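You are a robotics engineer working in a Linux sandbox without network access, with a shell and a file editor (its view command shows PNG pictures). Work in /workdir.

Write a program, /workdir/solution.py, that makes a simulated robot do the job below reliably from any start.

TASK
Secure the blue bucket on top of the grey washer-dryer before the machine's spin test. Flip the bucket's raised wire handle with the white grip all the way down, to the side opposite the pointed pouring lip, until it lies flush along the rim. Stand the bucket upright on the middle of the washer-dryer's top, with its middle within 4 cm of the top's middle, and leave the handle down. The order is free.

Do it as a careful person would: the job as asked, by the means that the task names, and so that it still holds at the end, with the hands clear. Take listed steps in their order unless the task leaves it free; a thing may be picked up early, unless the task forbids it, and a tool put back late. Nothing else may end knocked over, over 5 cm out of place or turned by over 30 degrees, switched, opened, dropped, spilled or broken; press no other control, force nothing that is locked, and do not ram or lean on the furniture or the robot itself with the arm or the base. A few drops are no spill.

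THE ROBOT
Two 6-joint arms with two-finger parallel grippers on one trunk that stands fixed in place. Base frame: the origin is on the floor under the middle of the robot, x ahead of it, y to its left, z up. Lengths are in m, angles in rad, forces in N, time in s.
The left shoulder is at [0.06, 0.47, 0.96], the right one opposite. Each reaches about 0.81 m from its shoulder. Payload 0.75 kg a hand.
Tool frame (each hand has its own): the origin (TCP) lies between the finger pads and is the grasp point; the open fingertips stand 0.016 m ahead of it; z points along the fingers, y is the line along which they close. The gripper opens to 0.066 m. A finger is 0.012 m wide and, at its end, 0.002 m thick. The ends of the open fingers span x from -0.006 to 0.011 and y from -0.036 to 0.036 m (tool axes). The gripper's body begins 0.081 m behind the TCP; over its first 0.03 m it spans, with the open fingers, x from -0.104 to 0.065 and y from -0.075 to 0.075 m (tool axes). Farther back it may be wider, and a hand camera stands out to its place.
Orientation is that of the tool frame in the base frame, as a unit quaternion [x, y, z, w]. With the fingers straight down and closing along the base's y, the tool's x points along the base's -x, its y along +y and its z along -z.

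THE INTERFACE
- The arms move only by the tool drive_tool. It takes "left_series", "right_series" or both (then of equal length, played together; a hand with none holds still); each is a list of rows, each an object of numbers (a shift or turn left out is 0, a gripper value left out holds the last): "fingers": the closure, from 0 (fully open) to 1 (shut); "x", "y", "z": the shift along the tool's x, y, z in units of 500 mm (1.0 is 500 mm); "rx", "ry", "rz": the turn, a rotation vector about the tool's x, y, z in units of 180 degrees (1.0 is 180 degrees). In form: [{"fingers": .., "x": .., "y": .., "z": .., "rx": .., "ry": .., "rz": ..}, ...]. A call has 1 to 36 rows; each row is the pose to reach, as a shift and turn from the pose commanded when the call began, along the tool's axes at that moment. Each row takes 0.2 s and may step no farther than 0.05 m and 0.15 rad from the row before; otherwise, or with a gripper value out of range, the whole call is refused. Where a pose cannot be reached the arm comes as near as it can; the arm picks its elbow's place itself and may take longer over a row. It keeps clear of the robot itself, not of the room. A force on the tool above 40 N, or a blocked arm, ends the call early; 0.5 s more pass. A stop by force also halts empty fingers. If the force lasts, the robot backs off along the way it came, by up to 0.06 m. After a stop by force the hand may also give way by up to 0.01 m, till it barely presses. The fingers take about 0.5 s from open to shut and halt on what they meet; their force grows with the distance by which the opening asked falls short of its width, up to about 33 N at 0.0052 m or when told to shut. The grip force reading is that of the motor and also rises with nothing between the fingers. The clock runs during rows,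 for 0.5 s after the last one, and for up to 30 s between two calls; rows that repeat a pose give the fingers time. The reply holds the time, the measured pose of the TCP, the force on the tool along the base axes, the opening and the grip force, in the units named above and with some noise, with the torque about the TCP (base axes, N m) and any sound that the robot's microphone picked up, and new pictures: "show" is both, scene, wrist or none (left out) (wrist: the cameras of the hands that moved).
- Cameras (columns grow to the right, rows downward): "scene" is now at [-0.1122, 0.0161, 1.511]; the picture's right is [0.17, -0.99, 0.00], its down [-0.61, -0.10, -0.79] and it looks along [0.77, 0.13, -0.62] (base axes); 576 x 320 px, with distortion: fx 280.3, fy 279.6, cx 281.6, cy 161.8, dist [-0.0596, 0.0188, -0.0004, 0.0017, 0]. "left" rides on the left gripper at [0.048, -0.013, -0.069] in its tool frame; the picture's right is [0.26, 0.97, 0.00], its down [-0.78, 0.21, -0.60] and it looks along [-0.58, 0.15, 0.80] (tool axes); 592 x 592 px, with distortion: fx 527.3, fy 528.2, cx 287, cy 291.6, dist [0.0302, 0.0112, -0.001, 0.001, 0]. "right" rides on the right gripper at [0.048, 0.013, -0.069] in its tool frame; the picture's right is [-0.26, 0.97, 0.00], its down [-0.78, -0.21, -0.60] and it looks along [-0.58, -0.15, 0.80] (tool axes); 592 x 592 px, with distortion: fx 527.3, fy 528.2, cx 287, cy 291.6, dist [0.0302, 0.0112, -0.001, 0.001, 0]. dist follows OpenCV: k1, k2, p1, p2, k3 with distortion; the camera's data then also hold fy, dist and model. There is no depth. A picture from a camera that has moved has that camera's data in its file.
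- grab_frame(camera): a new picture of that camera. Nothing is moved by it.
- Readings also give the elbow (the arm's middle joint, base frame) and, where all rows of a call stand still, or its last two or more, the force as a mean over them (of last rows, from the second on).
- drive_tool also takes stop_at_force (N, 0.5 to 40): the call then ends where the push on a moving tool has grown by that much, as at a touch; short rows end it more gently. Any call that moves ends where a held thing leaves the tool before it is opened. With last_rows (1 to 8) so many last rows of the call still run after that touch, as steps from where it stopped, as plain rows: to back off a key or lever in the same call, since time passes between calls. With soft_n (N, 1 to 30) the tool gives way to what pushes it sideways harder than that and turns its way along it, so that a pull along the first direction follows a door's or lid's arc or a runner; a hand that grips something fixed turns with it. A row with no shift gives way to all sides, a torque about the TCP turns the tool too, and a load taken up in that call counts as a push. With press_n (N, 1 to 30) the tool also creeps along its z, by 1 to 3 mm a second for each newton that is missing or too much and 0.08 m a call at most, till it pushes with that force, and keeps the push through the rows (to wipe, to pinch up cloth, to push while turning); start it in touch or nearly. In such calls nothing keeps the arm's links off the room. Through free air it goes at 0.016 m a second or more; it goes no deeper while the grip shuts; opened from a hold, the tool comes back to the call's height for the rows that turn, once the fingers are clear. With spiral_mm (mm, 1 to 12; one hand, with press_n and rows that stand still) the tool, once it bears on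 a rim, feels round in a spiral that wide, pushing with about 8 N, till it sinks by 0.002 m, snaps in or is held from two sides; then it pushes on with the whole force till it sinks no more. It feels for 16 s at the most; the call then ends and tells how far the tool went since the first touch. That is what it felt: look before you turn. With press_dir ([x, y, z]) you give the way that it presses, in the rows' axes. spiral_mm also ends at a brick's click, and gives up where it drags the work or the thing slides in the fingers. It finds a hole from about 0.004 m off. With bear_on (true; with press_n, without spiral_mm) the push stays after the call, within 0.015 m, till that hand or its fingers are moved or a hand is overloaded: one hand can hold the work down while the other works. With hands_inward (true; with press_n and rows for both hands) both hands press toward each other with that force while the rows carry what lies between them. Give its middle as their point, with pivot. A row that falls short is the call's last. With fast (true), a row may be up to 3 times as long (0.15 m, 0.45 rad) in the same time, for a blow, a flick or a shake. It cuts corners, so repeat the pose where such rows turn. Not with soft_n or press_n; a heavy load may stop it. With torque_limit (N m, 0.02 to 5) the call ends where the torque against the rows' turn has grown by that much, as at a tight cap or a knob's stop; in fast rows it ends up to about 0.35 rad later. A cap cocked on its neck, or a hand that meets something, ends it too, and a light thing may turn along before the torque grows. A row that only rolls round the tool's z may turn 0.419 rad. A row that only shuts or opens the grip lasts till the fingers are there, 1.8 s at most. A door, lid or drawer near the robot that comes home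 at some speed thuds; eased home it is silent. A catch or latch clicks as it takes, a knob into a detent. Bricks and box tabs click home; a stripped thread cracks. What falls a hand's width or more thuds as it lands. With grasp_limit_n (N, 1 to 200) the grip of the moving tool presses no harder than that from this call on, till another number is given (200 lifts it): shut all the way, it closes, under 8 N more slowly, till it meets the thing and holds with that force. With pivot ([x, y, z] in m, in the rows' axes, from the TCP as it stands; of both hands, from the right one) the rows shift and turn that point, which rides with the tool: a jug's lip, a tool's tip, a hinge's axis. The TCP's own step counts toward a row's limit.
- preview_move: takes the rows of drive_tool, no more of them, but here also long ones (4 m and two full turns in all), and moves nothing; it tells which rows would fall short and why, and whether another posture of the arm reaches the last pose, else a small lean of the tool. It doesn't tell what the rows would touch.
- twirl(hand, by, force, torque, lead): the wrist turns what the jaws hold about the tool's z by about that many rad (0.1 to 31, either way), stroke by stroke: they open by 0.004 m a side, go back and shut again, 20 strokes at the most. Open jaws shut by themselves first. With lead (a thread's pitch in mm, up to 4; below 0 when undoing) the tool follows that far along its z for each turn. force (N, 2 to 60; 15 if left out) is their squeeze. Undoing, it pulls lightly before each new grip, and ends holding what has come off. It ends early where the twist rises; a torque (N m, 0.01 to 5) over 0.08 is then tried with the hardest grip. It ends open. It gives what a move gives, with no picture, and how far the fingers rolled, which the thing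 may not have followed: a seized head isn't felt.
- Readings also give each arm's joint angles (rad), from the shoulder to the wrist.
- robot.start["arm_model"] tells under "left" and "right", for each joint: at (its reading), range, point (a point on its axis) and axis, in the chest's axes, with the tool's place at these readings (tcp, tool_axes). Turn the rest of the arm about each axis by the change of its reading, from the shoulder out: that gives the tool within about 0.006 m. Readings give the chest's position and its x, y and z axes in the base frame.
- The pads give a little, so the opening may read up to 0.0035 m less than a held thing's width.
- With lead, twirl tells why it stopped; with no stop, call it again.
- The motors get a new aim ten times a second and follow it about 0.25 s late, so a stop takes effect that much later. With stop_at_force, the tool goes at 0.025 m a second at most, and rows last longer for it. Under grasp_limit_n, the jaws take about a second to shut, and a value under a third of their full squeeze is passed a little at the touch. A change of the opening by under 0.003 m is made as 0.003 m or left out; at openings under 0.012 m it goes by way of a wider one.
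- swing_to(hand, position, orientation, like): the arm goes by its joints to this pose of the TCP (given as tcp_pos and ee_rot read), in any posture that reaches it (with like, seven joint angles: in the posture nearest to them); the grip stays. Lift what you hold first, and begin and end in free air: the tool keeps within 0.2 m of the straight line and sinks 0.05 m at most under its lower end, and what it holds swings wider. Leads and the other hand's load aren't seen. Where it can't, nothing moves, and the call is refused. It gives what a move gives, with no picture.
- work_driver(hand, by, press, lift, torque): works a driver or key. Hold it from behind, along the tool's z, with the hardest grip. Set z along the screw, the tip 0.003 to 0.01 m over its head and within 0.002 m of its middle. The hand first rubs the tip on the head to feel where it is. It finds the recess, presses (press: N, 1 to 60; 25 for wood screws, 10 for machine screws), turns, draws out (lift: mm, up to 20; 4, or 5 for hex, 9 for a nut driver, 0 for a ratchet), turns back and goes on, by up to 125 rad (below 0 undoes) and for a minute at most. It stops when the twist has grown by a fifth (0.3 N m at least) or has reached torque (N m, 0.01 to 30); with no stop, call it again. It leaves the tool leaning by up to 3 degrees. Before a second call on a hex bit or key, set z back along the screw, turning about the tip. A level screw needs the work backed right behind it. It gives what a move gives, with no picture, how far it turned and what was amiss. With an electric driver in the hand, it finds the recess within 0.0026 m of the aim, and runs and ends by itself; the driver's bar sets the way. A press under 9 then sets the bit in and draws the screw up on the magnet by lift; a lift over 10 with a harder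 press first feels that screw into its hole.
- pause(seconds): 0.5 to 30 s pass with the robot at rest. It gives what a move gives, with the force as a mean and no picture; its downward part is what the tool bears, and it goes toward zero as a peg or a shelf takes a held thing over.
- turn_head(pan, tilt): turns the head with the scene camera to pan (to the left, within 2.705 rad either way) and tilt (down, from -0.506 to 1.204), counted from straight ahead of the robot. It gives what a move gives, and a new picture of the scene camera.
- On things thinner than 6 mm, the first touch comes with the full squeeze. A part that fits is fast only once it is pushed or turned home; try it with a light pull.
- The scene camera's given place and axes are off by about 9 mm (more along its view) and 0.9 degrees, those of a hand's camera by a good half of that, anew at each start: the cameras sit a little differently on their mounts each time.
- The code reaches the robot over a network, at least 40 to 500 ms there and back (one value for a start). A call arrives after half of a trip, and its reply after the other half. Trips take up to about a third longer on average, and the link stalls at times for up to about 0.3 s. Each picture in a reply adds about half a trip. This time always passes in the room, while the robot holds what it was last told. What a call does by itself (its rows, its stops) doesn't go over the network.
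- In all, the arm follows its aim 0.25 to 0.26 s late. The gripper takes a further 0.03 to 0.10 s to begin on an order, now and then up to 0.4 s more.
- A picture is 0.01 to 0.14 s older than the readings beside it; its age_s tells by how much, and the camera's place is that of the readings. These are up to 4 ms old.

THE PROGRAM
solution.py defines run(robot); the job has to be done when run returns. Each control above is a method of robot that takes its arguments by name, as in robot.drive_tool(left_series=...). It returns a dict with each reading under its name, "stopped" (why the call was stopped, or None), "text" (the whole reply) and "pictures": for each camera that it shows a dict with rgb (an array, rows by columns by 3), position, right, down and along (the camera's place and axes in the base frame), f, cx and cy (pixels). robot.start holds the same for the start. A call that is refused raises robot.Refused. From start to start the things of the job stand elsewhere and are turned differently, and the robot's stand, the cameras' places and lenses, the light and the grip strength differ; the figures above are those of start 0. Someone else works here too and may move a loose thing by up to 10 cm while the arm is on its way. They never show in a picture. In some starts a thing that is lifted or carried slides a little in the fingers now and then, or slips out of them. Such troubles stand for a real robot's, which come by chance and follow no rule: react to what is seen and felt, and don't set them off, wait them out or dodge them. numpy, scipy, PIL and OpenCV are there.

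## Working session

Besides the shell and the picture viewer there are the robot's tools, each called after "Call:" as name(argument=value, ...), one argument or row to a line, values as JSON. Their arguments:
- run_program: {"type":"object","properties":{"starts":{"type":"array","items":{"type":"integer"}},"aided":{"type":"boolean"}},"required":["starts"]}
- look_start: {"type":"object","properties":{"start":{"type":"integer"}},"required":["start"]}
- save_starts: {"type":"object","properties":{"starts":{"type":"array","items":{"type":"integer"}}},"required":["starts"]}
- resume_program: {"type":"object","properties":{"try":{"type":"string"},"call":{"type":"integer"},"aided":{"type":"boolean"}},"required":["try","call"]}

Start 0 reads:
clock: 0.0
left_tcp_pos: [0.3002, 0.4701, 1.1583]
left_ee_rot: [0.0, 1.0, -0.001, -0.003]
left_ft_force: [0.5, 0.6, -0.2]
left_ft_torque: [-0.01, 0.01, 0.04]
left_grip_width: 0.066
left_grip_force: 0.2
left_joint angles: [-0.002, -0.337, 0.0, 1.585, 0.002, 1.901, -0.003]
left_elbow: [0.0169, 0.4699, 1.2629]
right_tcp_pos: [0.3006, -0.4702, 1.1585]
right_ee_rot: [-0.002, 1.0, -0.001, -0.003]
right_ft_force: [0.2, -0.2, 0.4]
right_ft_torque: [-0.04, 0.02, -0.01]
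right_grip_width: 0.066
right_grip_force: 0.0
right_joint angles: [0.0, -0.335, 0.0, 1.583, -0.002, 1.901, -0.003]
right_elbow: [0.0168, -0.47, 1.2631]
chest position: [-0.0001, 0.0001, 0.96]
chest axes: [[1.0, 0.0, 0.0], [0.0, 1.0, 0.0], [0.0, 0.0, 1.0]]
head pan, tilt: [0.168, 0.668]
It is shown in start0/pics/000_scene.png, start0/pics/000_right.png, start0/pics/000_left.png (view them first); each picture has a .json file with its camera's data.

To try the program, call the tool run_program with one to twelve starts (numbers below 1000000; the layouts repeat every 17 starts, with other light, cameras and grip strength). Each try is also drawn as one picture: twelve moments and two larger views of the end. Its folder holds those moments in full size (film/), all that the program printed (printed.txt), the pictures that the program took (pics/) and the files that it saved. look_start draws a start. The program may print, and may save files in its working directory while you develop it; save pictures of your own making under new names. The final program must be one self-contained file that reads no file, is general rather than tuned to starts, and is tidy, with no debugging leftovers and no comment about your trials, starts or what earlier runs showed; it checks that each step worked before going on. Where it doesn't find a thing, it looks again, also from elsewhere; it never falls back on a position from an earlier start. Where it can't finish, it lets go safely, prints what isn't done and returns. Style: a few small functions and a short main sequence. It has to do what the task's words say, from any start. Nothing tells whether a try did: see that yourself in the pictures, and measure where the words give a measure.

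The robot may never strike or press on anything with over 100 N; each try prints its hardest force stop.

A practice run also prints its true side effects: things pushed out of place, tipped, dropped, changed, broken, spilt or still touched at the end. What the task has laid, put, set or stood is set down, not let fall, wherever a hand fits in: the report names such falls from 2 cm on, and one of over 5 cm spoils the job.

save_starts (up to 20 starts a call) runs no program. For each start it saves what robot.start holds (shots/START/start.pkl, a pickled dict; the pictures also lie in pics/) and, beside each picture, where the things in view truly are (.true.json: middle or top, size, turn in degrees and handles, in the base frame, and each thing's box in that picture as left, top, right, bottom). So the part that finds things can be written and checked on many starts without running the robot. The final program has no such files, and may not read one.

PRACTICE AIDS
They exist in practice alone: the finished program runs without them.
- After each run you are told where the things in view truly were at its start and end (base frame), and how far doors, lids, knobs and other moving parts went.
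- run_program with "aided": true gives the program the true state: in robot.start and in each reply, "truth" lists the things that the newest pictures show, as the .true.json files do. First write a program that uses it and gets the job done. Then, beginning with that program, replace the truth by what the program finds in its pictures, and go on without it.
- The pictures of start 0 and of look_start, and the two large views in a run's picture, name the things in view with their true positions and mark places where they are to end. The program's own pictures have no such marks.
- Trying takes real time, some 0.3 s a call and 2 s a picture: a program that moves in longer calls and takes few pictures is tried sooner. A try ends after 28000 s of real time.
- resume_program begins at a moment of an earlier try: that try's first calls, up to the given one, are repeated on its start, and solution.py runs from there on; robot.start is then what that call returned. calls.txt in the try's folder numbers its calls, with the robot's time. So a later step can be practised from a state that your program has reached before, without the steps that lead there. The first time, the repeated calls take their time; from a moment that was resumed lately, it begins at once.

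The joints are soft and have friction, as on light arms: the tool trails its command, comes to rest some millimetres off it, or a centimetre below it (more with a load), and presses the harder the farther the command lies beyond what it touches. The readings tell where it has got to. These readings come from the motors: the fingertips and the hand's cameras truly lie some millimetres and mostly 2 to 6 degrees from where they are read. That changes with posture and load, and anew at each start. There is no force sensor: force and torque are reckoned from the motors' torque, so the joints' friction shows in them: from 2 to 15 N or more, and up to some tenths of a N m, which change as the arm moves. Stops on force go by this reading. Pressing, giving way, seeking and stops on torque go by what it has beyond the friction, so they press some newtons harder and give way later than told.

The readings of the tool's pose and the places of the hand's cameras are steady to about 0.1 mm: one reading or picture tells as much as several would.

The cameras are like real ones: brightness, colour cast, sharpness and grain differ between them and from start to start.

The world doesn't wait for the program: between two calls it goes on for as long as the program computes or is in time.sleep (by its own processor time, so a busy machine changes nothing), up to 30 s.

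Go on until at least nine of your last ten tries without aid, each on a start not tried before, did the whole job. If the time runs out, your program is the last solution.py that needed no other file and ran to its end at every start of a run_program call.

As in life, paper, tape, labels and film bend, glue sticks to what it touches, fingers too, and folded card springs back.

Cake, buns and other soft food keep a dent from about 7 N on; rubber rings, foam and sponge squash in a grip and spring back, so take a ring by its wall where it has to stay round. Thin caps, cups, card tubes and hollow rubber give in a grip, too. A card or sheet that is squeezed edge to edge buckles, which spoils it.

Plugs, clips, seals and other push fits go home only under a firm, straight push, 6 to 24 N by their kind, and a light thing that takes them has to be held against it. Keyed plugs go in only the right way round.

```bash
cd /workdir; ls -laR . | head -50; cat start0/pics/*.json; nproc; python3 -c "import cv2, scipy, numpy; print(cv2.__version__, scipy.__version__, numpy.__version__)"
```

```text
.:
total 16
drwxr-xr-x  4 agent agent 4096 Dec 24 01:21 .
drwxr-xr-x 22 root  root  4096 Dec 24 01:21 ..
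drwxr-xr-x  2 agent agent 4096 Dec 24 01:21 pics
drwxr-xr-x  3 agent agent 4096 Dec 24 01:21 start0

./pics:
total 8
drwxr-xr-x 2 agent agent 4096 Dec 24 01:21 .
drwxr-xr-x 4 agent agent 4096 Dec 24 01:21 ..

./start0:
total 12
drwxr-xr-x 3 agent agent 4096 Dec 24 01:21 .
drwxr-xr-x 4 agent agent 4096 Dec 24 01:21 ..
drwxr-xr-x 2 agent agent 4096 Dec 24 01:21 pics

./start0/pics:
total 1076
drwxr-xr-x 2 agent agent   4096 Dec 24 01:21 .
drwxr-xr-x 3 agent agent   4096 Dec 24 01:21 ..
-rw-r--r-- 1 agent agent    275 Jan  1  1970 000_left.json
-rw-r--r-- 1 agent agent 355728 Jan  1  1970 000_left.png
-rw-r--r-- 1 agent agent    276 Jan  1  1970 000_right.json
-rw-r--r-- 1 agent agent 490444 Jan  1  1970 000_right.png
-rw-r--r-- 1 agent agent    276 Jan  1  1970 000_scene.json
-rw-r--r-- 1 agent agent 232021 Jan  1  1970 000_scene.png
{"position": [0.2526, 0.4582, 1.2279], "right": [-0.2536, 0.9673, -0.0011], "down": [0.7792, 0.2049, 0.5923], "along": [0.5732, 0.1493, -0.8056], "f": 527.3, "cx": 287.0, "cy": 291.6, "fy": 528.2, "dist": [0.0302, 0.0112, -0.001, 0.001, 0], "model": "radial", "age_s": 0.033}{"position": [0.2533, -0.4574, 1.2277], "right": [0.2547, 0.967, -0.0034], "down": [0.7791, -0.2031, 0.5931], "along": [0.5728, -0.1536, -0.8051], "f": 527.3, "cx": 287.0, "cy": 291.6, "fy": 528.2, "dist": [0.0302, 0.0112, -0.001, 0.001, 0], "model": "radial", "age_s": 0.047}{"position": [-0.1122, 0.0161, 1.511], "right": [0.1667, -0.986, 0.0], "down": [-0.6105, -0.1032, -0.7852], "along": [0.7742, 0.1309, -0.6192], "f": 280.3, "cx": 281.6, "cy": 161.8, "fy": 279.6, "dist": [-0.0596, 0.0188, -0.0004, 0.0017, 0], "model": "radial", "age_s": 0.046}2
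4.12.0 1.16.1 2.3.5
```

View /workdir/start0/pics/000_scene.png

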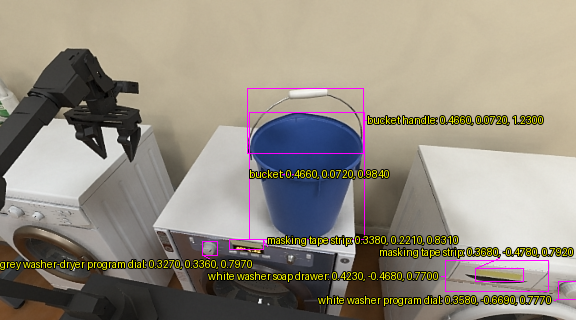

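View /workdir/start0/pics/000_right.png

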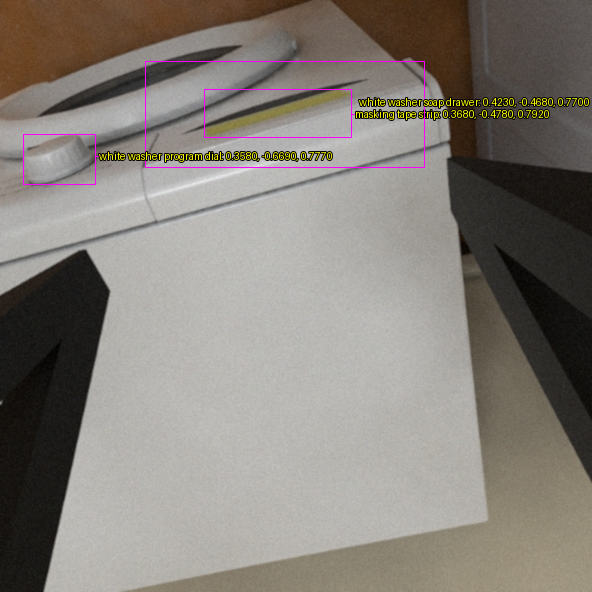

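View /workdir/start0/pics/000_left.png

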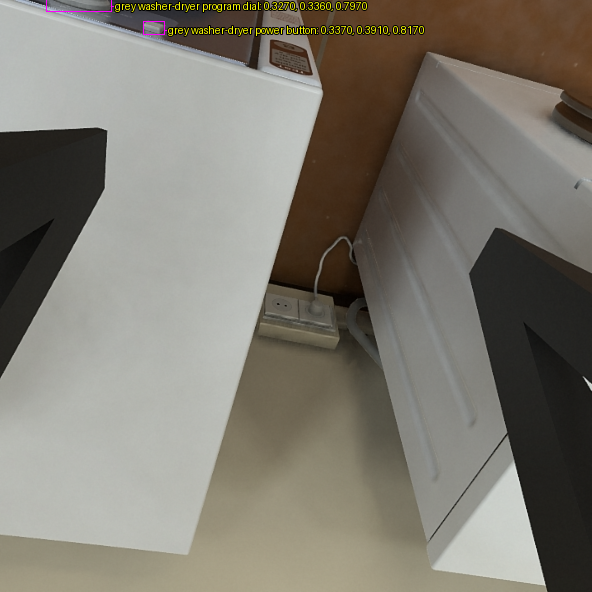

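Call:
save_starts(
  starts=[0,1,2,3,4,5,6,7,8,9,10,11,12,13,14,15,16],
)

```text
shots/0: start.pkl, pics/000_scene.true.json, pics/000_right.true.json, pics/000_left.true.json
shots/1: start.pkl, pics/000_scene.true.json, pics/000_right.true.json, pics/000_left.true.json
shots/2: start.pkl, pics/000_scene.true.json, pics/000_right.true.json, pics/000_left.true.json
shots/3: start.pkl, pics/000_scene.true.json, pics/000_right.true.json, pics/000_left.true.json
shots/4: start.pkl, pics/000_scene.true.json, pics/000_right.true.json, pics/000_left.true.json
shots/5: start.pkl, pics/000_scene.true.json, pics/000_right.true.json, pics/000_left.true.json
shots/6: start.pkl, pics/000_scene.true.json, pics/000_right.true.json, pics/000_left.true.json
shots/7: start.pkl, pics/000_scene.true.json, pics/000_right.true.json, pics/000_left.true.json
shots/8: start.pkl, pics/000_scene.true.json, pics/000_right.true.json, pics/000_left.true.json
shots/9: start.pkl, pics/000_scene.true.json, pics/000_right.true.json, pics/000_left.true.json
shots/10: start.pkl, pics/000_scene.true.json, pics/000_right.true.json, pics/000_left.true.json
shots/11: start.pkl, pics/000_scene.true.json, pics/000_right.true.json, pics/000_left.true.json
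shots/12: start.pkl, pics/000_scene.true.json, pics/000_right.true.json, pics/000_left.true.json
shots/13: start.pkl, pics/000_scene.true.json, pics/000_right.true.json, pics/000_left.true.json
shots/14: start.pkl, pics/000_scene.true.json, pics/000_right.true.json, pics/000_left.true.json
shots/15: start.pkl, pics/000_scene.true.json, pics/000_right.true.json, pics/000_left.true.json
shots/16: start.pkl, pics/000_scene.true.json, pics/000_right.true.json, pics/000_left.true.json
```

```bash
cd /workdir; ls shots/0/pics; cat shots/0/pics/000_scene.true.json; echo; python3 -c "
import pickle
d=pickle.load(open('shots/0/start.pkl','rb'))
for k,v in d.items():
    if k=='pictures':
        for c,p in v.items(): print(c,{a:(b if a!='rgb' else b.shape) for a,b in p.items()})
    else: print(k,repr(v))
"
```

```text
000_left.json
000_left.png
000_left.true.json
000_right.json
000_right.png
000_right.true.json
000_scene.json
000_scene.png
000_scene.true.json
{"time_s": 0.0, "things": [{"name": "bucket handle", "centre": [0.466, 0.072, 1.23], "handles": [[0.466, 0.072, 1.243]], "moves": "turns", "axis": [0.31, -0.95, 0.0], "pivot": [0.466, 0.072, 1.097], "now": 0.0, "shut_open": [93.0, -93.0], "box": [247, 88, 363, 153]}, {"name": "bucket", "centre": [0.466, 0.072, 0.984], "size": [0.28, 0.276, 0.265], "yaw": -72.0, "tilt": 0, "foot_top_z": [0.852, 1.117], "box": [249, 112, 364, 239]}, {"name": "grey washer-dryer power button", "centre": [0.337, 0.391, 0.817], "handles": [[0.335, 0.391, 0.817]], "moves": "slides", "axis": [1.0, 0.0, 0.0], "now": -0.0, "shut_open": [0.0, 0.002]}, {"name": "masking tape strip", "centre": [0.368, -0.478, 0.792], "size": [0.118, 0.025, 0.001], "yaw": -90.0, "tilt": 90, "foot_top_z": [0.78, 0.805], "box": [475, 268, 523, 281]}, {"name": "grey washer-dryer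 program dial", "centre": [0.327, 0.336, 0.797], "handles": [[0.324, 0.336, 0.797]], "moves": "turns", "axis": [1.0, 0.0, 0.0], "pivot": [0.339, 0.336, 0.797], "now": 45.0, "shut_open": [0.0, 315.0], "box": [202, 241, 217, 255]}, {"name": "white washer soap drawer", "centre": [0.423, -0.468, 0.77], "handles": [[0.369, -0.479, 0.778]], "moves": "slides", "axis": [-1.0, 0.0, 0.0], "now": 0.0, "shut_open": [0.0, 0.17], "box": [445, 260, 548, 291]}, {"name": "masking tape strip", "centre": [0.338, 0.221, 0.831], "size": [0.092, 0.021, 0.001], "yaw": -90.0, "tilt": 90, "foot_top_z": [0.821, 0.842], "box": [229, 239, 263, 249]}, {"name": "white washer program dial", "centre": [0.358, -0.669, 0.777], "handles": [[0.355, -0.669, 0.777]], "moves": "turns", "axis": [1.0, 0.0, 0.0], "pivot": [0.369, -0.669, 0.777], "now": 108.0, "shut_open": [0.0, 324.0], "box": [558, 281, 578, 299]}]}
stopped None
text 'clock: 0.0\nleft_tcp_pos: [0.3002, 0.4701, 1.1583]\nleft_ee_rot: [0.0, 1.0, -0.001, -0.003]\nleft_ft_force: [0.5, 0.6, -0.2]\nleft_ft_torque: [-0.01, 0.01, 0.04]\nleft_grip_width: 0.066\nleft_grip_force: 0.2\nleft_joint angles: [-0.002, -0.337, 0.0, 1.585, 0.002, 1.901, -0.003]\nleft_elbow: [0.0169, 0.4699, 1.2629]\nright_tcp_pos: [0.3006, -0.4702, 1.1585]\nright_ee_rot: [-0.002, 1.0, -0.001, -0.003]\nright_ft_force: [0.2, -0.2, 0.4]\nright_ft_torque: [-0.04, 0.02, -0.01]\nright_grip_width: 0.066\nright_grip_force: 0.0\nright_joint angles: [0.0, -0.335, 0.0, 1.583, -0.002, 1.901, -0.003]\nright_elbow: [0.0168, -0.47, 1.2631]\nchest position: [-0.0001, 0.0001, 0.96]\nchest axes: [[1.0, 0.0, 0.0], [0.0, 1.0, 0.0], [0.0, 0.0, 1.0]]\nhead pan, tilt: [0.168, 0.668]'
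clock 0.0
left_tcp_pos [0.3002, 0.4701, 1.1583]
left_ee_rot [0.0, 1.0, -0.001, -0.003]
left_ft_force [0.5, 0.6, -0.2]
left_ft_torque [-0.01, 0.01, 0.04]
left_grip_width 0.066
left_grip_force 0.2
left_joint angles [-0.002, -0.337, 0.0, 1.585, 0.002, 1.901, -0.003]
left_elbow [0.0169, 0.4699, 1.2629]
right_tcp_pos [0.3006, -0.4702, 1.1585]
right_ee_rot [-0.002, 1.0, -0.001, -0.003]
right_ft_force [0.2, -0.2, 0.4]
right_ft_torque [-0.04, 0.02, -0.01]
right_grip_width 0.066
right_grip_force 0.0
right_joint angles [0.0, -0.335, 0.0, 1.583, -0.002, 1.901, -0.003]
right_elbow [0.0168, -0.47, 1.2631]
chest position [-0.0001, 0.0001, 0.96]
chest axes [[1.0, 0.0, 0.0], [0.0, 1.0, 0.0], [0.0, 0.0, 1.0]]
head pan, tilt [0.168, 0.668]
scene {'position': array([-0.1122,  0.0161,  1.511 ]), 'right': array([ 0.1667, -0.986 ,  0.    ]), 'down': array([-0.6105, -0.1032, -0.7852]), 'along': array([ 0.7742,  0.1309, -0.6192]), 'f': 280.3, 'cx': 281.6, 'cy': 161.8, 'fy': 279.6, 'dist': array([-0.0596,  0.0188, -0.0004,  0.0017,  0.    ]), 'model': 'radial', 'age_s': 0.046, 'rgb': (320, 576, 3)}
right {'position': array([ 0.2533, -0.4574,  1.2277]), 'right': array([ 0.2547,  0.967 , -0.0034]), 'down': array([ 0.7791, -0.2031,  0.5931]), 'along': array([ 0.5728, -0.1536, -0.8051]), 'f': 527.3, 'cx': 287.0, 'cy': 291.6, 'fy': 528.2, 'dist': array([ 0.0302,  0.0112, -0.001 ,  0.001 ,  0.    ]), 'model': 'radial', 'age_s': 0.047, 'rgb': (592, 592, 3)}
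left {'position': array([0.2526, 0.4582, 1.2279]), 'right': array([-0.2536,  0.9673, -0.0011]), 'down': array([0.7792, 0.2049, 0.5923]), 'along': array([ 0.5732,  0.1493, -0.8056]), 'f': 527.3, 'cx': 287.0, 'cy': 291.6, 'fy': 528.2, 'dist': array([ 0.0302,  0.0112, -0.001 ,  0.001 ,  0.    ]), 'model': 'radial', 'age_s': 0.033, 'rgb': (592, 592, 3)}
arm_model {'left': {'at': [-0.00209, -0.33737, 0.0, 1.58563, 0.00227, 1.90049, -0.00279], 'range': [[-3.05433, 3.05433], [-1.81514, 1.22173], [0.0, 0.0], [0.03491, 3.10669], [-3.05433, 3.05433], [-1.8326, 2.19911], [-3.05433, 3.05433]], 'point': [[0.06, 0.47, -0.048], [0.06, 0.47, 0.0], [0.06, 0.47, 0.0], [0.0169, 0.4699, 0.3028], [0.2066, 0.4703, 0.3662], [0.3014, 0.4705, 0.3979], [0.3007, 0.4703, 0.2932]], 'axis': [[0.0, 0.0, -1.0], [-0.0022, 1.0, 0.0], [0.0, 0.0, 0.0], [-0.0022, 1.0, 0.0], [-0.9484, -0.0021, -0.317], [-0.0015, 1.0, -0.0021], [0.0072, 0.0021, 1.0]], 'slides': [False, False, False, False, False, False, False], 'tcp': [0.3001, 0.4701, 0.1982], 'tool_axes': [[-1.0, 0.0006, 0.0064], [0.0005, 1.0, -0.0021], [-0.0064, -0.0021, -1.0]]}, 'right': {'at': [0.00087, -0.3358, 0.0, 1.58389, -0.00192, 1.90084, -0.00367], 'range': [[-3.05433, 3.05433], [-1.81514, 1.22173], [0.0, 0.0], [0.03491, 3.10669], [-3.05433, 3.05433], [-1.8326, 2.19911], [-3.05433, 3.05433]], 'point': [[0.06, -0.47, -0.0481], [0.06, -0.47, 0.0], [0.06, -0.47, 0.0], [0.0174, -0.47, 0.3029], [0.2071, -0.4699, 0.3663], [0.3019, -0.4698, 0.398], [0.3011, -0.47, 0.2933]], 'axis': [[0.0, 0.0, 1.0], [-0.0008, 1.0, 0.0], [0.0, 0.0, 0.0], [-0.0008, 1.0, 0.0], [0.9484, 0.0008, 0.3171], [-0.0002, 1.0, -0.0019], [-0.0073, -0.0019, -1.0]], 'slides': [False, False, False, False, False, False, False], 'tcp': [0.3005, -0.4702, 0.1983], 'tool_axes': [[-1.0, -0.003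, 0.0066], [-0.003, 1.0, -0.0019], [-0.0066, -0.0019, -1.0]]}}
```

```bash
cd /workdir; mkdir -p dev; python3 -c "
import pickle,numpy as np,cv2
ims=[]
for s in range(17):
    d=pickle.load(open(f'shots/{s}/start.pkl','rb'))
    im=np.array(d['pictures']['scene']['rgb']).copy()
    cv2.putText(im,str(s),(5,20),0,0.7,(255,0,0),2)
    ims.append(im)
    print(s,im.shape,d['head pan, tilt'],d['pictures']['scene']['position'],d['chest position'],d['left_tcp_pos'])
ims.append(ims[0]*0)
for j in range(2):
    cv2.imwrite(f'dev/m{j}.png',np.vstack([np.hstack(ims[j*9+i*3:j*9+i*3+3]) for i in range(3)])[...,::-1])
"
```

```text
0 (320, 576, 3) [0.168, 0.668] [-0.1122  0.0161  1.511 ] [-0.0001, 0.0001, 0.96] [0.3002, 0.4701, 1.1583]
1 (320, 576, 3) [0.195, 0.642] [-0.1116  0.0189  1.5134] [0.0001, 0.0001, 0.96] [0.3002, 0.4699, 1.158]
2 (320, 576, 3) [0.531, 0.712] [-0.1257  0.0477  1.5068] [-0.0001, -0.0, 0.96] [0.3001, 0.4698, 1.1584]
3 (320, 576, 3) [-0.066, 0.696] [-0.1123 -0.0063  1.5083] [0.0002, 0.0, 0.96] [0.3004, 0.4705, 1.1585]
4 (320, 576, 3) [0.487, 0.642] [-0.121   0.0455  1.5135] [0.0, -0.0, 0.9601] [0.3006, 0.4701, 1.1582]
5 (320, 576, 3) [-0.003, 0.625] [-1.090e-01 -3.000e-04  1.515e+00] [-0.0002, 0.0, 0.96] [0.3002, 0.4704, 1.1583]
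6 (320, 576, 3) [0.264, 0.597] [-0.1114  0.0258  1.5179] [0.0, 0.0, 0.96] [0.2999, 0.4702, 1.1584]
7 (320, 576, 3) [0.108, 0.689] [-0.1124  0.0103  1.5089] [-0.0, -0.0002, 0.9599] [0.3006, 0.4699, 1.1575]
8 (320, 576, 3) [0.234, 0.552] [-0.1091  0.0233  1.5224] [-0.0, 0.0001, 0.9599] [0.3002, 0.4702, 1.1582]
9 (320, 576, 3) [0.061, 0.654] [-0.1104  0.0059  1.5123] [0.0, -0.0001, 0.9598] [0.3004, 0.4701, 1.1583]
10 (320, 576, 3) [0.229, 0.689] [-0.1143  0.0216  1.509 ] [0.0, 0.0, 0.96] [0.3003, 0.4698, 1.1578]
11 (320, 576, 3) [0.377, 0.757] [-0.1215  0.0338  1.5026] [0.0001, 0.0001, 0.9599] [0.3004, 0.4703, 1.1577]
12 (320, 576, 3) [0.25, 0.656] [-0.1133  0.0239  1.5121] [0.0001, 0.0002, 0.9599] [0.3002, 0.4703, 1.1579]
13 (320, 576, 3) [0.393, 0.627] [-0.1165  0.0376  1.515 ] [-0.0001, -0.0, 0.9602] [0.3006, 0.4704, 1.1578]
14 (320, 576, 3) [0.138, 0.689] [-0.1127  0.0131  1.5089] [-0.0, 0.0001, 0.9602] [0.3001, 0.47, 1.1584]
15 (320, 576, 3) [0.363, 0.641] [-0.1159  0.0345  1.5136] [-0.0001, -0.0001, 0.9599] [0.3002, 0.4701, 1.1585]
16 (320, 576, 3) [0.206, 0.609] [-0.1106  0.0202  1.5167] [-0.0, 0.0001, 0.9601] [0.3006, 0.4704, 1.1583]
```

View /workdir/dev/m0.png

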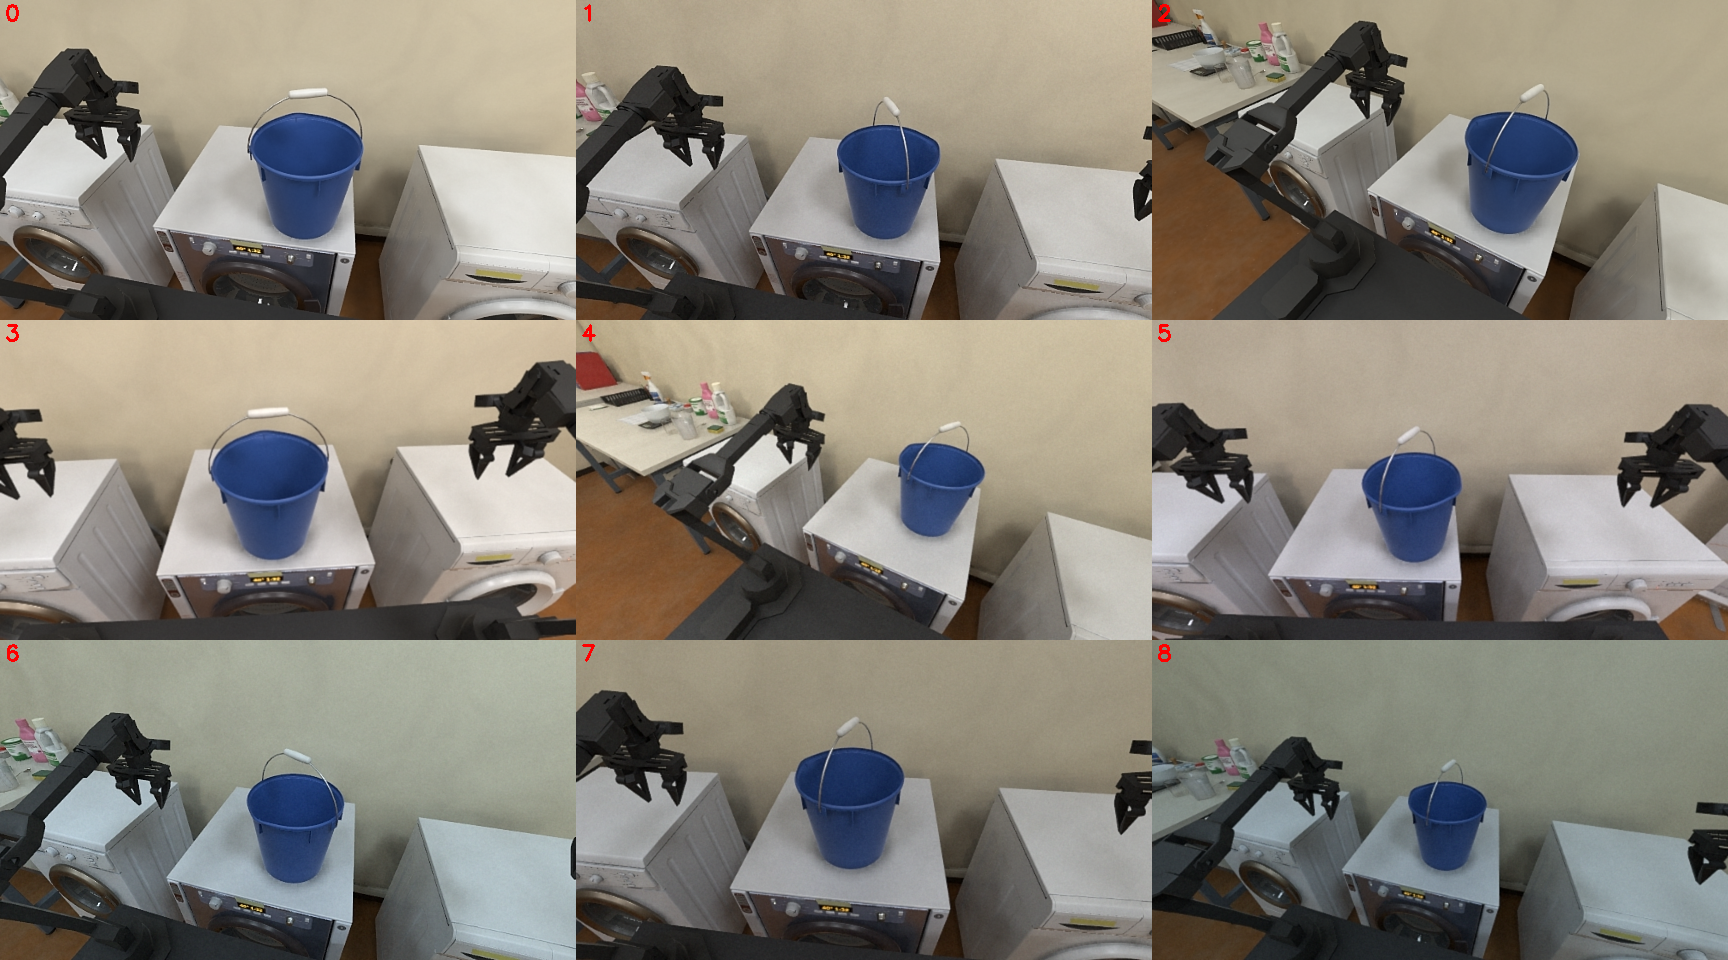

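View /workdir/dev/m1.png

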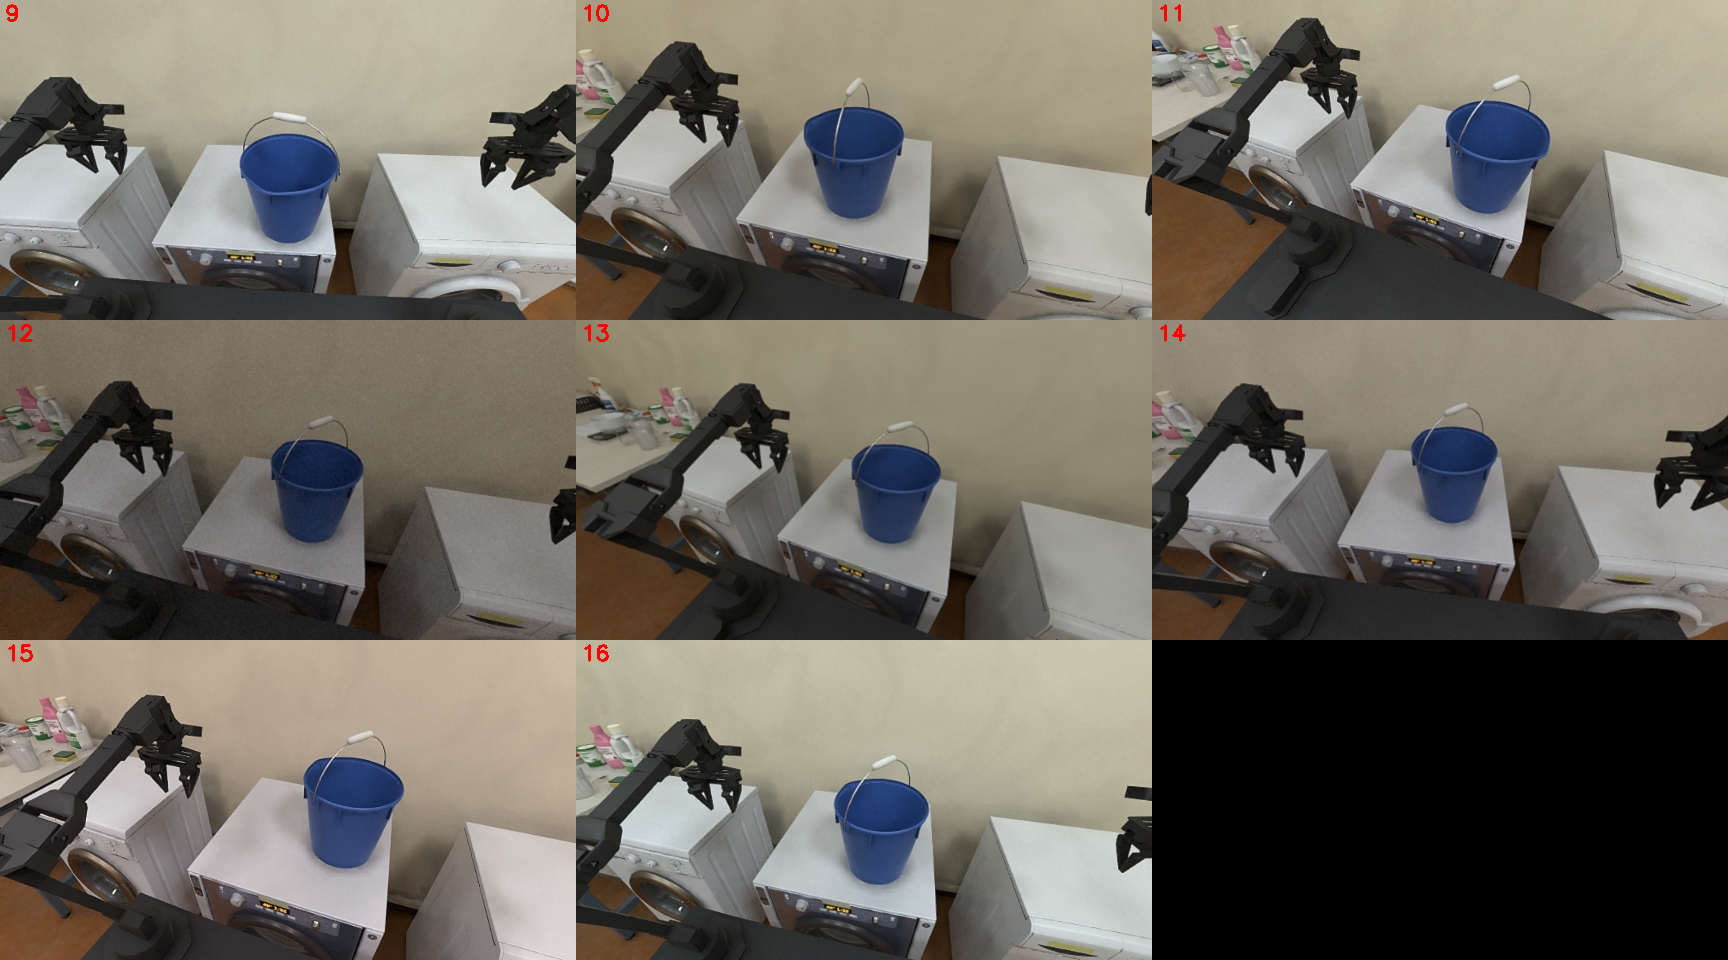

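```bash
cd /workdir; python3 -c "
import json
names=set()
for s in range(17):
    T={}
    for c in ['scene','left','right']:
        for t in json.load(open(f'shots/{s}/pics/000_{c}.true.json'))['things']:
            T[t['name']]=t; names.add(t['name'])
    b=T['bucket'];h=T['bucket handle']
    print(s,b['centre'],b['size'],b['yaw'],b['foot_top_z'],'|',h['handles'],h['axis'],h['pivot'],h['now'],h['shut_open'],'|',T.get('grey washer-dryer program dial',{}).get('pivot'),T.get('grey washer-dryer program dial',{}).get('axis'))
print(names)
"
```

```text
0 [0.466, 0.072, 0.984] [0.28, 0.276, 0.265] -72.0 [0.852, 1.117] | [[0.466, 0.072, 1.243]] [0.31, -0.95, 0.0] [0.466, 0.072, 1.097] 0.0 [93.0, -93.0] | [0.339, 0.336, 0.797] [1.0, 0.0, 0.0]
1 [0.49, 0.047, 0.984] [0.28, 0.276, 0.265] -156.0 [0.852, 1.117] | [[0.49, 0.047, 1.243]] [-0.92, -0.4, 0.0] [0.49, 0.047, 1.097] 0.0 [93.0, -93.0] | [0.339, 0.286, 0.797] [1.0, 0.0, 0.0]
2 [0.453, 0.142, 0.984] [0.28, 0.276, 0.265] -13.0 [0.852, 1.117] | [[0.453, 0.142, 1.243]] [0.97, -0.23, 0.0] [0.453, 0.142, 1.097] 0.0 [93.0, -93.0] | [0.289, 0.386, 0.797] [1.0, 0.0, 0.0]
3 [0.421, -0.006, 0.984] [0.28, 0.276, 0.265] -84.0 [0.852, 1.117] | [[0.421, -0.006, 1.243]] [0.1, -0.99, 0.0] [0.421, -0.006, 1.097] 0.0 [93.0, -93.0] | None None
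4 [0.571, 0.106, 0.984] [0.28, 0.276, 0.265] -29.0 [0.852, 1.117] | [[0.571, 0.106, 1.243]] [0.87, -0.49, 0.0] [0.571, 0.106, 1.097] 0.0 [93.0, -93.0] | [0.289, 0.336, 0.797] [1.0, 0.0, 0.0]
5 [0.45, 0.065, 0.984] [0.28, 0.276, 0.265] 153.0 [0.852, 1.117] | [[0.45, 0.065, 1.243]] [-0.89, 0.45, 0.0] [0.45, 0.065, 1.097] 0.0 [93.0, -93.0] | [0.289, 0.336, 0.797] [1.0, 0.0, 0.0]
6 [0.476, 0.128, 0.984] [0.28, 0.276, 0.265] 59.0 [0.852, 1.117] | [[0.476, 0.128, 1.243]] [0.52, 0.86, 0.0] [0.476, 0.128, 1.097] 0.0 [93.0, -93.0] | [0.289, 0.336, 0.797] [1.0, 0.0, 0.0]
7 [0.491, 0.097, 0.984] [0.28, 0.276, 0.265] -20.0 [0.852, 1.117] | [[0.491, 0.097, 1.243]] [0.94, -0.34, 0.0] [0.491, 0.097, 1.097] 0.0 [93.0, -93.0] | [0.289, 0.236, 0.797] [1.0, 0.0, 0.0]
8 [0.539, 0.143, 0.984] [0.28, 0.276, 0.265] -14.0 [0.852, 1.117] | [[0.539, 0.143, 1.243]] [0.97, -0.24, 0.0] [0.539, 0.143, 1.097] 0.0 [93.0, -93.0] | [0.339, 0.336, 0.797] [1.0, 0.0, 0.0]
9 [0.422, 0.023, 0.984] [0.28, 0.276, 0.265] 72.0 [0.852, 1.117] | [[0.422, 0.023, 1.243]] [0.31, 0.95, 0.0] [0.422, 0.023, 1.097] 0.0 [93.0, -93.0] | [0.289, 0.286, 0.797] [1.0, 0.0, 0.0]
10 [0.483, 0.174, 0.984] [0.28, 0.276, 0.265] -5.0 [0.852, 1.117] | [[0.483, 0.174, 1.243]] [1.0, -0.09, 0.0] [0.483, 0.174, 1.097] 0.0 [93.0, -93.0] | [0.289, 0.336, 0.797] [1.0, 0.0, 0.0]
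11 [0.447, 0.07, 0.984] [0.28, 0.276, 0.265] 150.0 [0.852, 1.117] | [[0.447, 0.07, 1.243]] [-0.87, 0.49, 0.0] [0.447, 0.07, 1.097] 0.0 [93.0, -93.0] | [0.289, 0.336, 0.797] [1.0, 0.0, 0.0]
12 [0.513, 0.064, 0.984] [0.28, 0.276, 0.265] -37.0 [0.852, 1.117] | [[0.513, 0.064, 1.243]] [0.8, -0.6, 0.0] [0.513, 0.064, 1.097] 0.0 [93.0, -93.0] | [0.289, 0.286, 0.797] [1.0, 0.0, 0.0]
13 [0.507, 0.154, 0.984] [0.28, 0.276, 0.265] -36.0 [0.852, 1.117] | [[0.507, 0.154, 1.243]] [0.81, -0.59, 0.0] [0.507, 0.154, 1.097] 0.0 [93.0, -93.0] | [0.289, 0.336, 0.797] [1.0, 0.0, 0.0]
14 [0.531, 0.041, 0.984] [0.28, 0.276, 0.265] -41.0 [0.852, 1.117] | [[0.531, 0.041, 1.243]] [0.76, -0.65, 0.0] [0.531, 0.041, 1.097] 0.0 [93.0, -93.0] | [0.289, 0.236, 0.797] [1.0, 0.0, 0.0]
15 [0.56, 0.079, 0.984] [0.28, 0.276, 0.265] -34.0 [0.852, 1.117] | [[0.56, 0.079, 1.243]] [0.83, -0.56, 0.0] [0.56, 0.079, 1.097] 0.0 [93.0, -93.0] | [0.289, 0.336, 0.797] [1.0, 0.0, 0.0]
16 [0.473, 0.072, 0.984] [0.28, 0.276, 0.265] -33.0 [0.852, 1.117] | [[0.473, 0.072, 1.243]] [0.84, -0.55, 0.0] [0.473, 0.072, 1.097] 0.0 [93.0, -93.0] | [0.289, 0.286, 0.797] [1.0, 0.0, 0.0]
{'grey washer-dryer power button', 'masking tape strip', 'slim washer prewash button', 'grey washer-dryer top', 'white washer soap drawer', 'white washer program dial', 'bucket handle', 'slim washer power button', 'bucket', 'grey washer-dryer program dial'}
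```

```bash
cd /workdir; python3 -c "
import json
names=set()
for s in range(17):
    for c in ['scene','left','right']:
        for t in json.load(open(f'shots/{s}/pics/000_{c}.true.json'))['things']:
            if 'top' in t['name']: print(s,c,t)
"
python3 -c "
import pickle,numpy as np,cv2,json
ims=[]
for s in [0,1,2,3,5,6,9,10]:
    d=pickle.load(open(f'shots/{s}/start.pkl','rb'))
    im=np.array(d['pictures']['scene']['rgb']).copy()
    b=[t for t in json.load(open(f'shots/{s}/pics/000_scene.true.json'))['things'] if t['name']=='bucket'][0]['box']
    cx=(b[0]+b[2])//2; y=b[1]-35
    im=cv2.resize(im[y:y+175,cx-70:cx+70],None,fx=3,fy=3,interpolation=cv2.INTER_CUBIC)
    cv2.putText(im,str(s),(5,20),0,0.7,(255,0,0),2)
    ims.append(im)
cv2.imwrite(f'dev/m0.png',np.vstack([np.hstack(ims[i*4:i*4+4]) for i in range(2)])[...,::-1])
"
```

```text
15 scene {'name': 'grey washer-dryer top', 'top': [0.601, 0.215, 0.852], 'size': [0.535, 0.5], 'yaw': -90.0}
15 left {'name': 'grey washer-dryer top', 'top': [0.601, 0.215, 0.852], 'size': [0.535, 0.5], 'yaw': -90.0}
15 right {'name': 'grey washer-dryer top', 'top': [0.601, 0.215, 0.852], 'size': [0.535, 0.5], 'yaw': -90.0}
```

View /workdir/dev/m0.png

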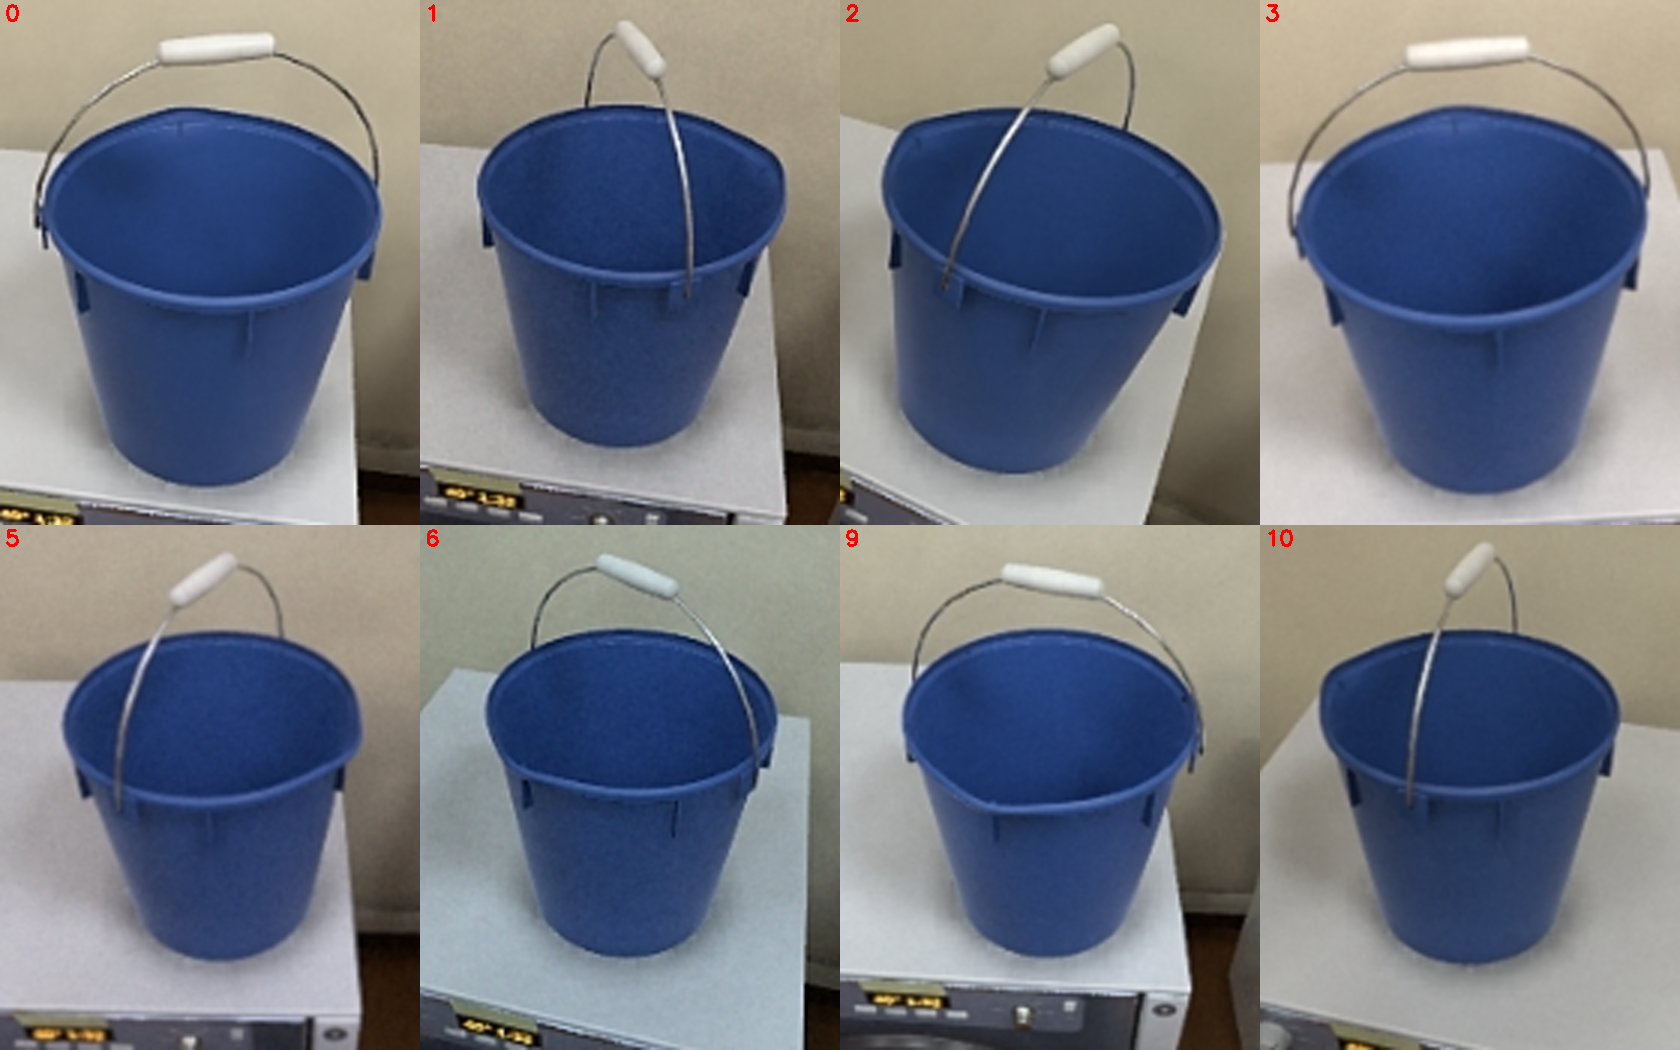

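Call:
look_start(
  start=4,
)

```text
clock: 0.0
left_tcp_pos: [0.3006, 0.4701, 1.1582]
left_ee_rot: [-0.001, 1.0, 0.001, -0.003]
left_ft_force: [0.8, 0.4, 0.8]
left_ft_torque: [-0.02, 0.03, -0.01]
left_grip_width: 0.0659
left_grip_force: 0.0
left_joint angles: [0.002, -0.335, 0.0, 1.585, -0.002, 1.901, 0.002]
left_elbow: [0.0168, 0.4699, 1.2629]
right_tcp_pos: [0.3007, -0.4701, 1.1582]
right_ee_rot: [-0.001, 1.0, -0.001, -0.004]
right_ft_force: [1.0, 1.4, 0.6]
right_ft_torque: [-0.02, 0.02, -0.01]
right_grip_width: 0.0659
right_grip_force: 0.0
right_joint angles: [0.002, -0.335, 0.0, 1.585, -0.002, 1.901, -0.002]
right_elbow: [0.0181, -0.47, 1.263]
chest position: [0.0, -0.0, 0.9601]
chest axes: [[1.0, 0.0, 0.0], [0.0, 1.0, 0.0], [0.0, 0.0, 1.0]]
head pan, tilt: [0.487, 0.642]
pictures: runs/002_start4/pics/000_scene.png, runs/002_start4/pics/000_right.png, runs/002_start4/pics/000_left.png
```

View /workdir/runs/002_start4/pics/000_scene.png

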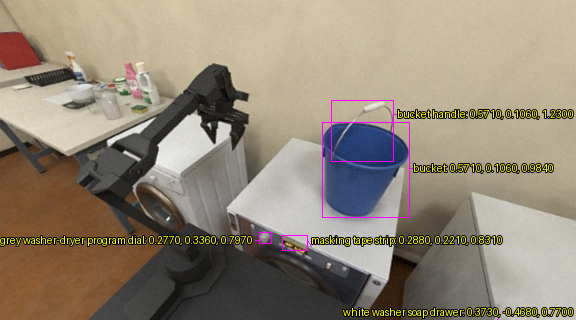

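Call:
save_starts(
  starts=[17,18,19,20,21,22,23,24,25,26,27,28,29,30,31,32,33,34,35,36],
)

```text
shots/17: start.pkl, pics/000_scene.true.json, pics/000_right.true.json, pics/000_left.true.json
shots/18: start.pkl, pics/000_scene.true.json, pics/000_right.true.json, pics/000_left.true.json
shots/19: start.pkl, pics/000_scene.true.json, pics/000_right.true.json, pics/000_left.true.json
shots/20: start.pkl, pics/000_scene.true.json, pics/000_right.true.json, pics/000_left.true.json
shots/21: start.pkl, pics/000_scene.true.json, pics/000_right.true.json, pics/000_left.true.json
shots/22: start.pkl, pics/000_scene.true.json, pics/000_right.true.json, pics/000_left.true.json
shots/23: start.pkl, pics/000_scene.true.json, pics/000_right.true.json, pics/000_left.true.json
shots/24: start.pkl, pics/000_scene.true.json, pics/000_right.true.json, pics/000_left.true.json
shots/25: start.pkl, pics/000_scene.true.json, pics/000_right.true.json, pics/000_left.true.json
shots/26: start.pkl, pics/000_scene.true.json, pics/000_right.true.json, pics/000_left.true.json
shots/27: start.pkl, pics/000_scene.true.json, pics/000_right.true.json, pics/000_left.true.json
shots/28: start.pkl, pics/000_scene.true.json, pics/000_right.true.json, pics/000_left.true.json
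shots/29: start.pkl, pics/000_scene.true.json, pics/000_right.true.json, pics/000_left.true.json
shots/30: start.pkl, pics/000_scene.true.json, pics/000_right.true.json, pics/000_left.true.json
shots/31: start.pkl, pics/000_scene.true.json, pics/000_right.true.json, pics/000_left.true.json
shots/32: start.pkl, pics/000_scene.true.json, pics/000_right.true.json, pics/000_left.true.json
shots/33: start.pkl, pics/000_scene.true.json, pics/000_right.true.json, pics/000_left.true.json
shots/34: start.pkl, pics/000_scene.true.json, pics/000_right.true.json, pics/000_left.true.json
shots/35: start.pkl, pics/000_scene.true.json, pics/000_right.true.json, pics/000_left.true.json
shots/36: start.pkl, pics/000_scene.true.json, pics/000_right.true.json, pics/000_left.true.json
```

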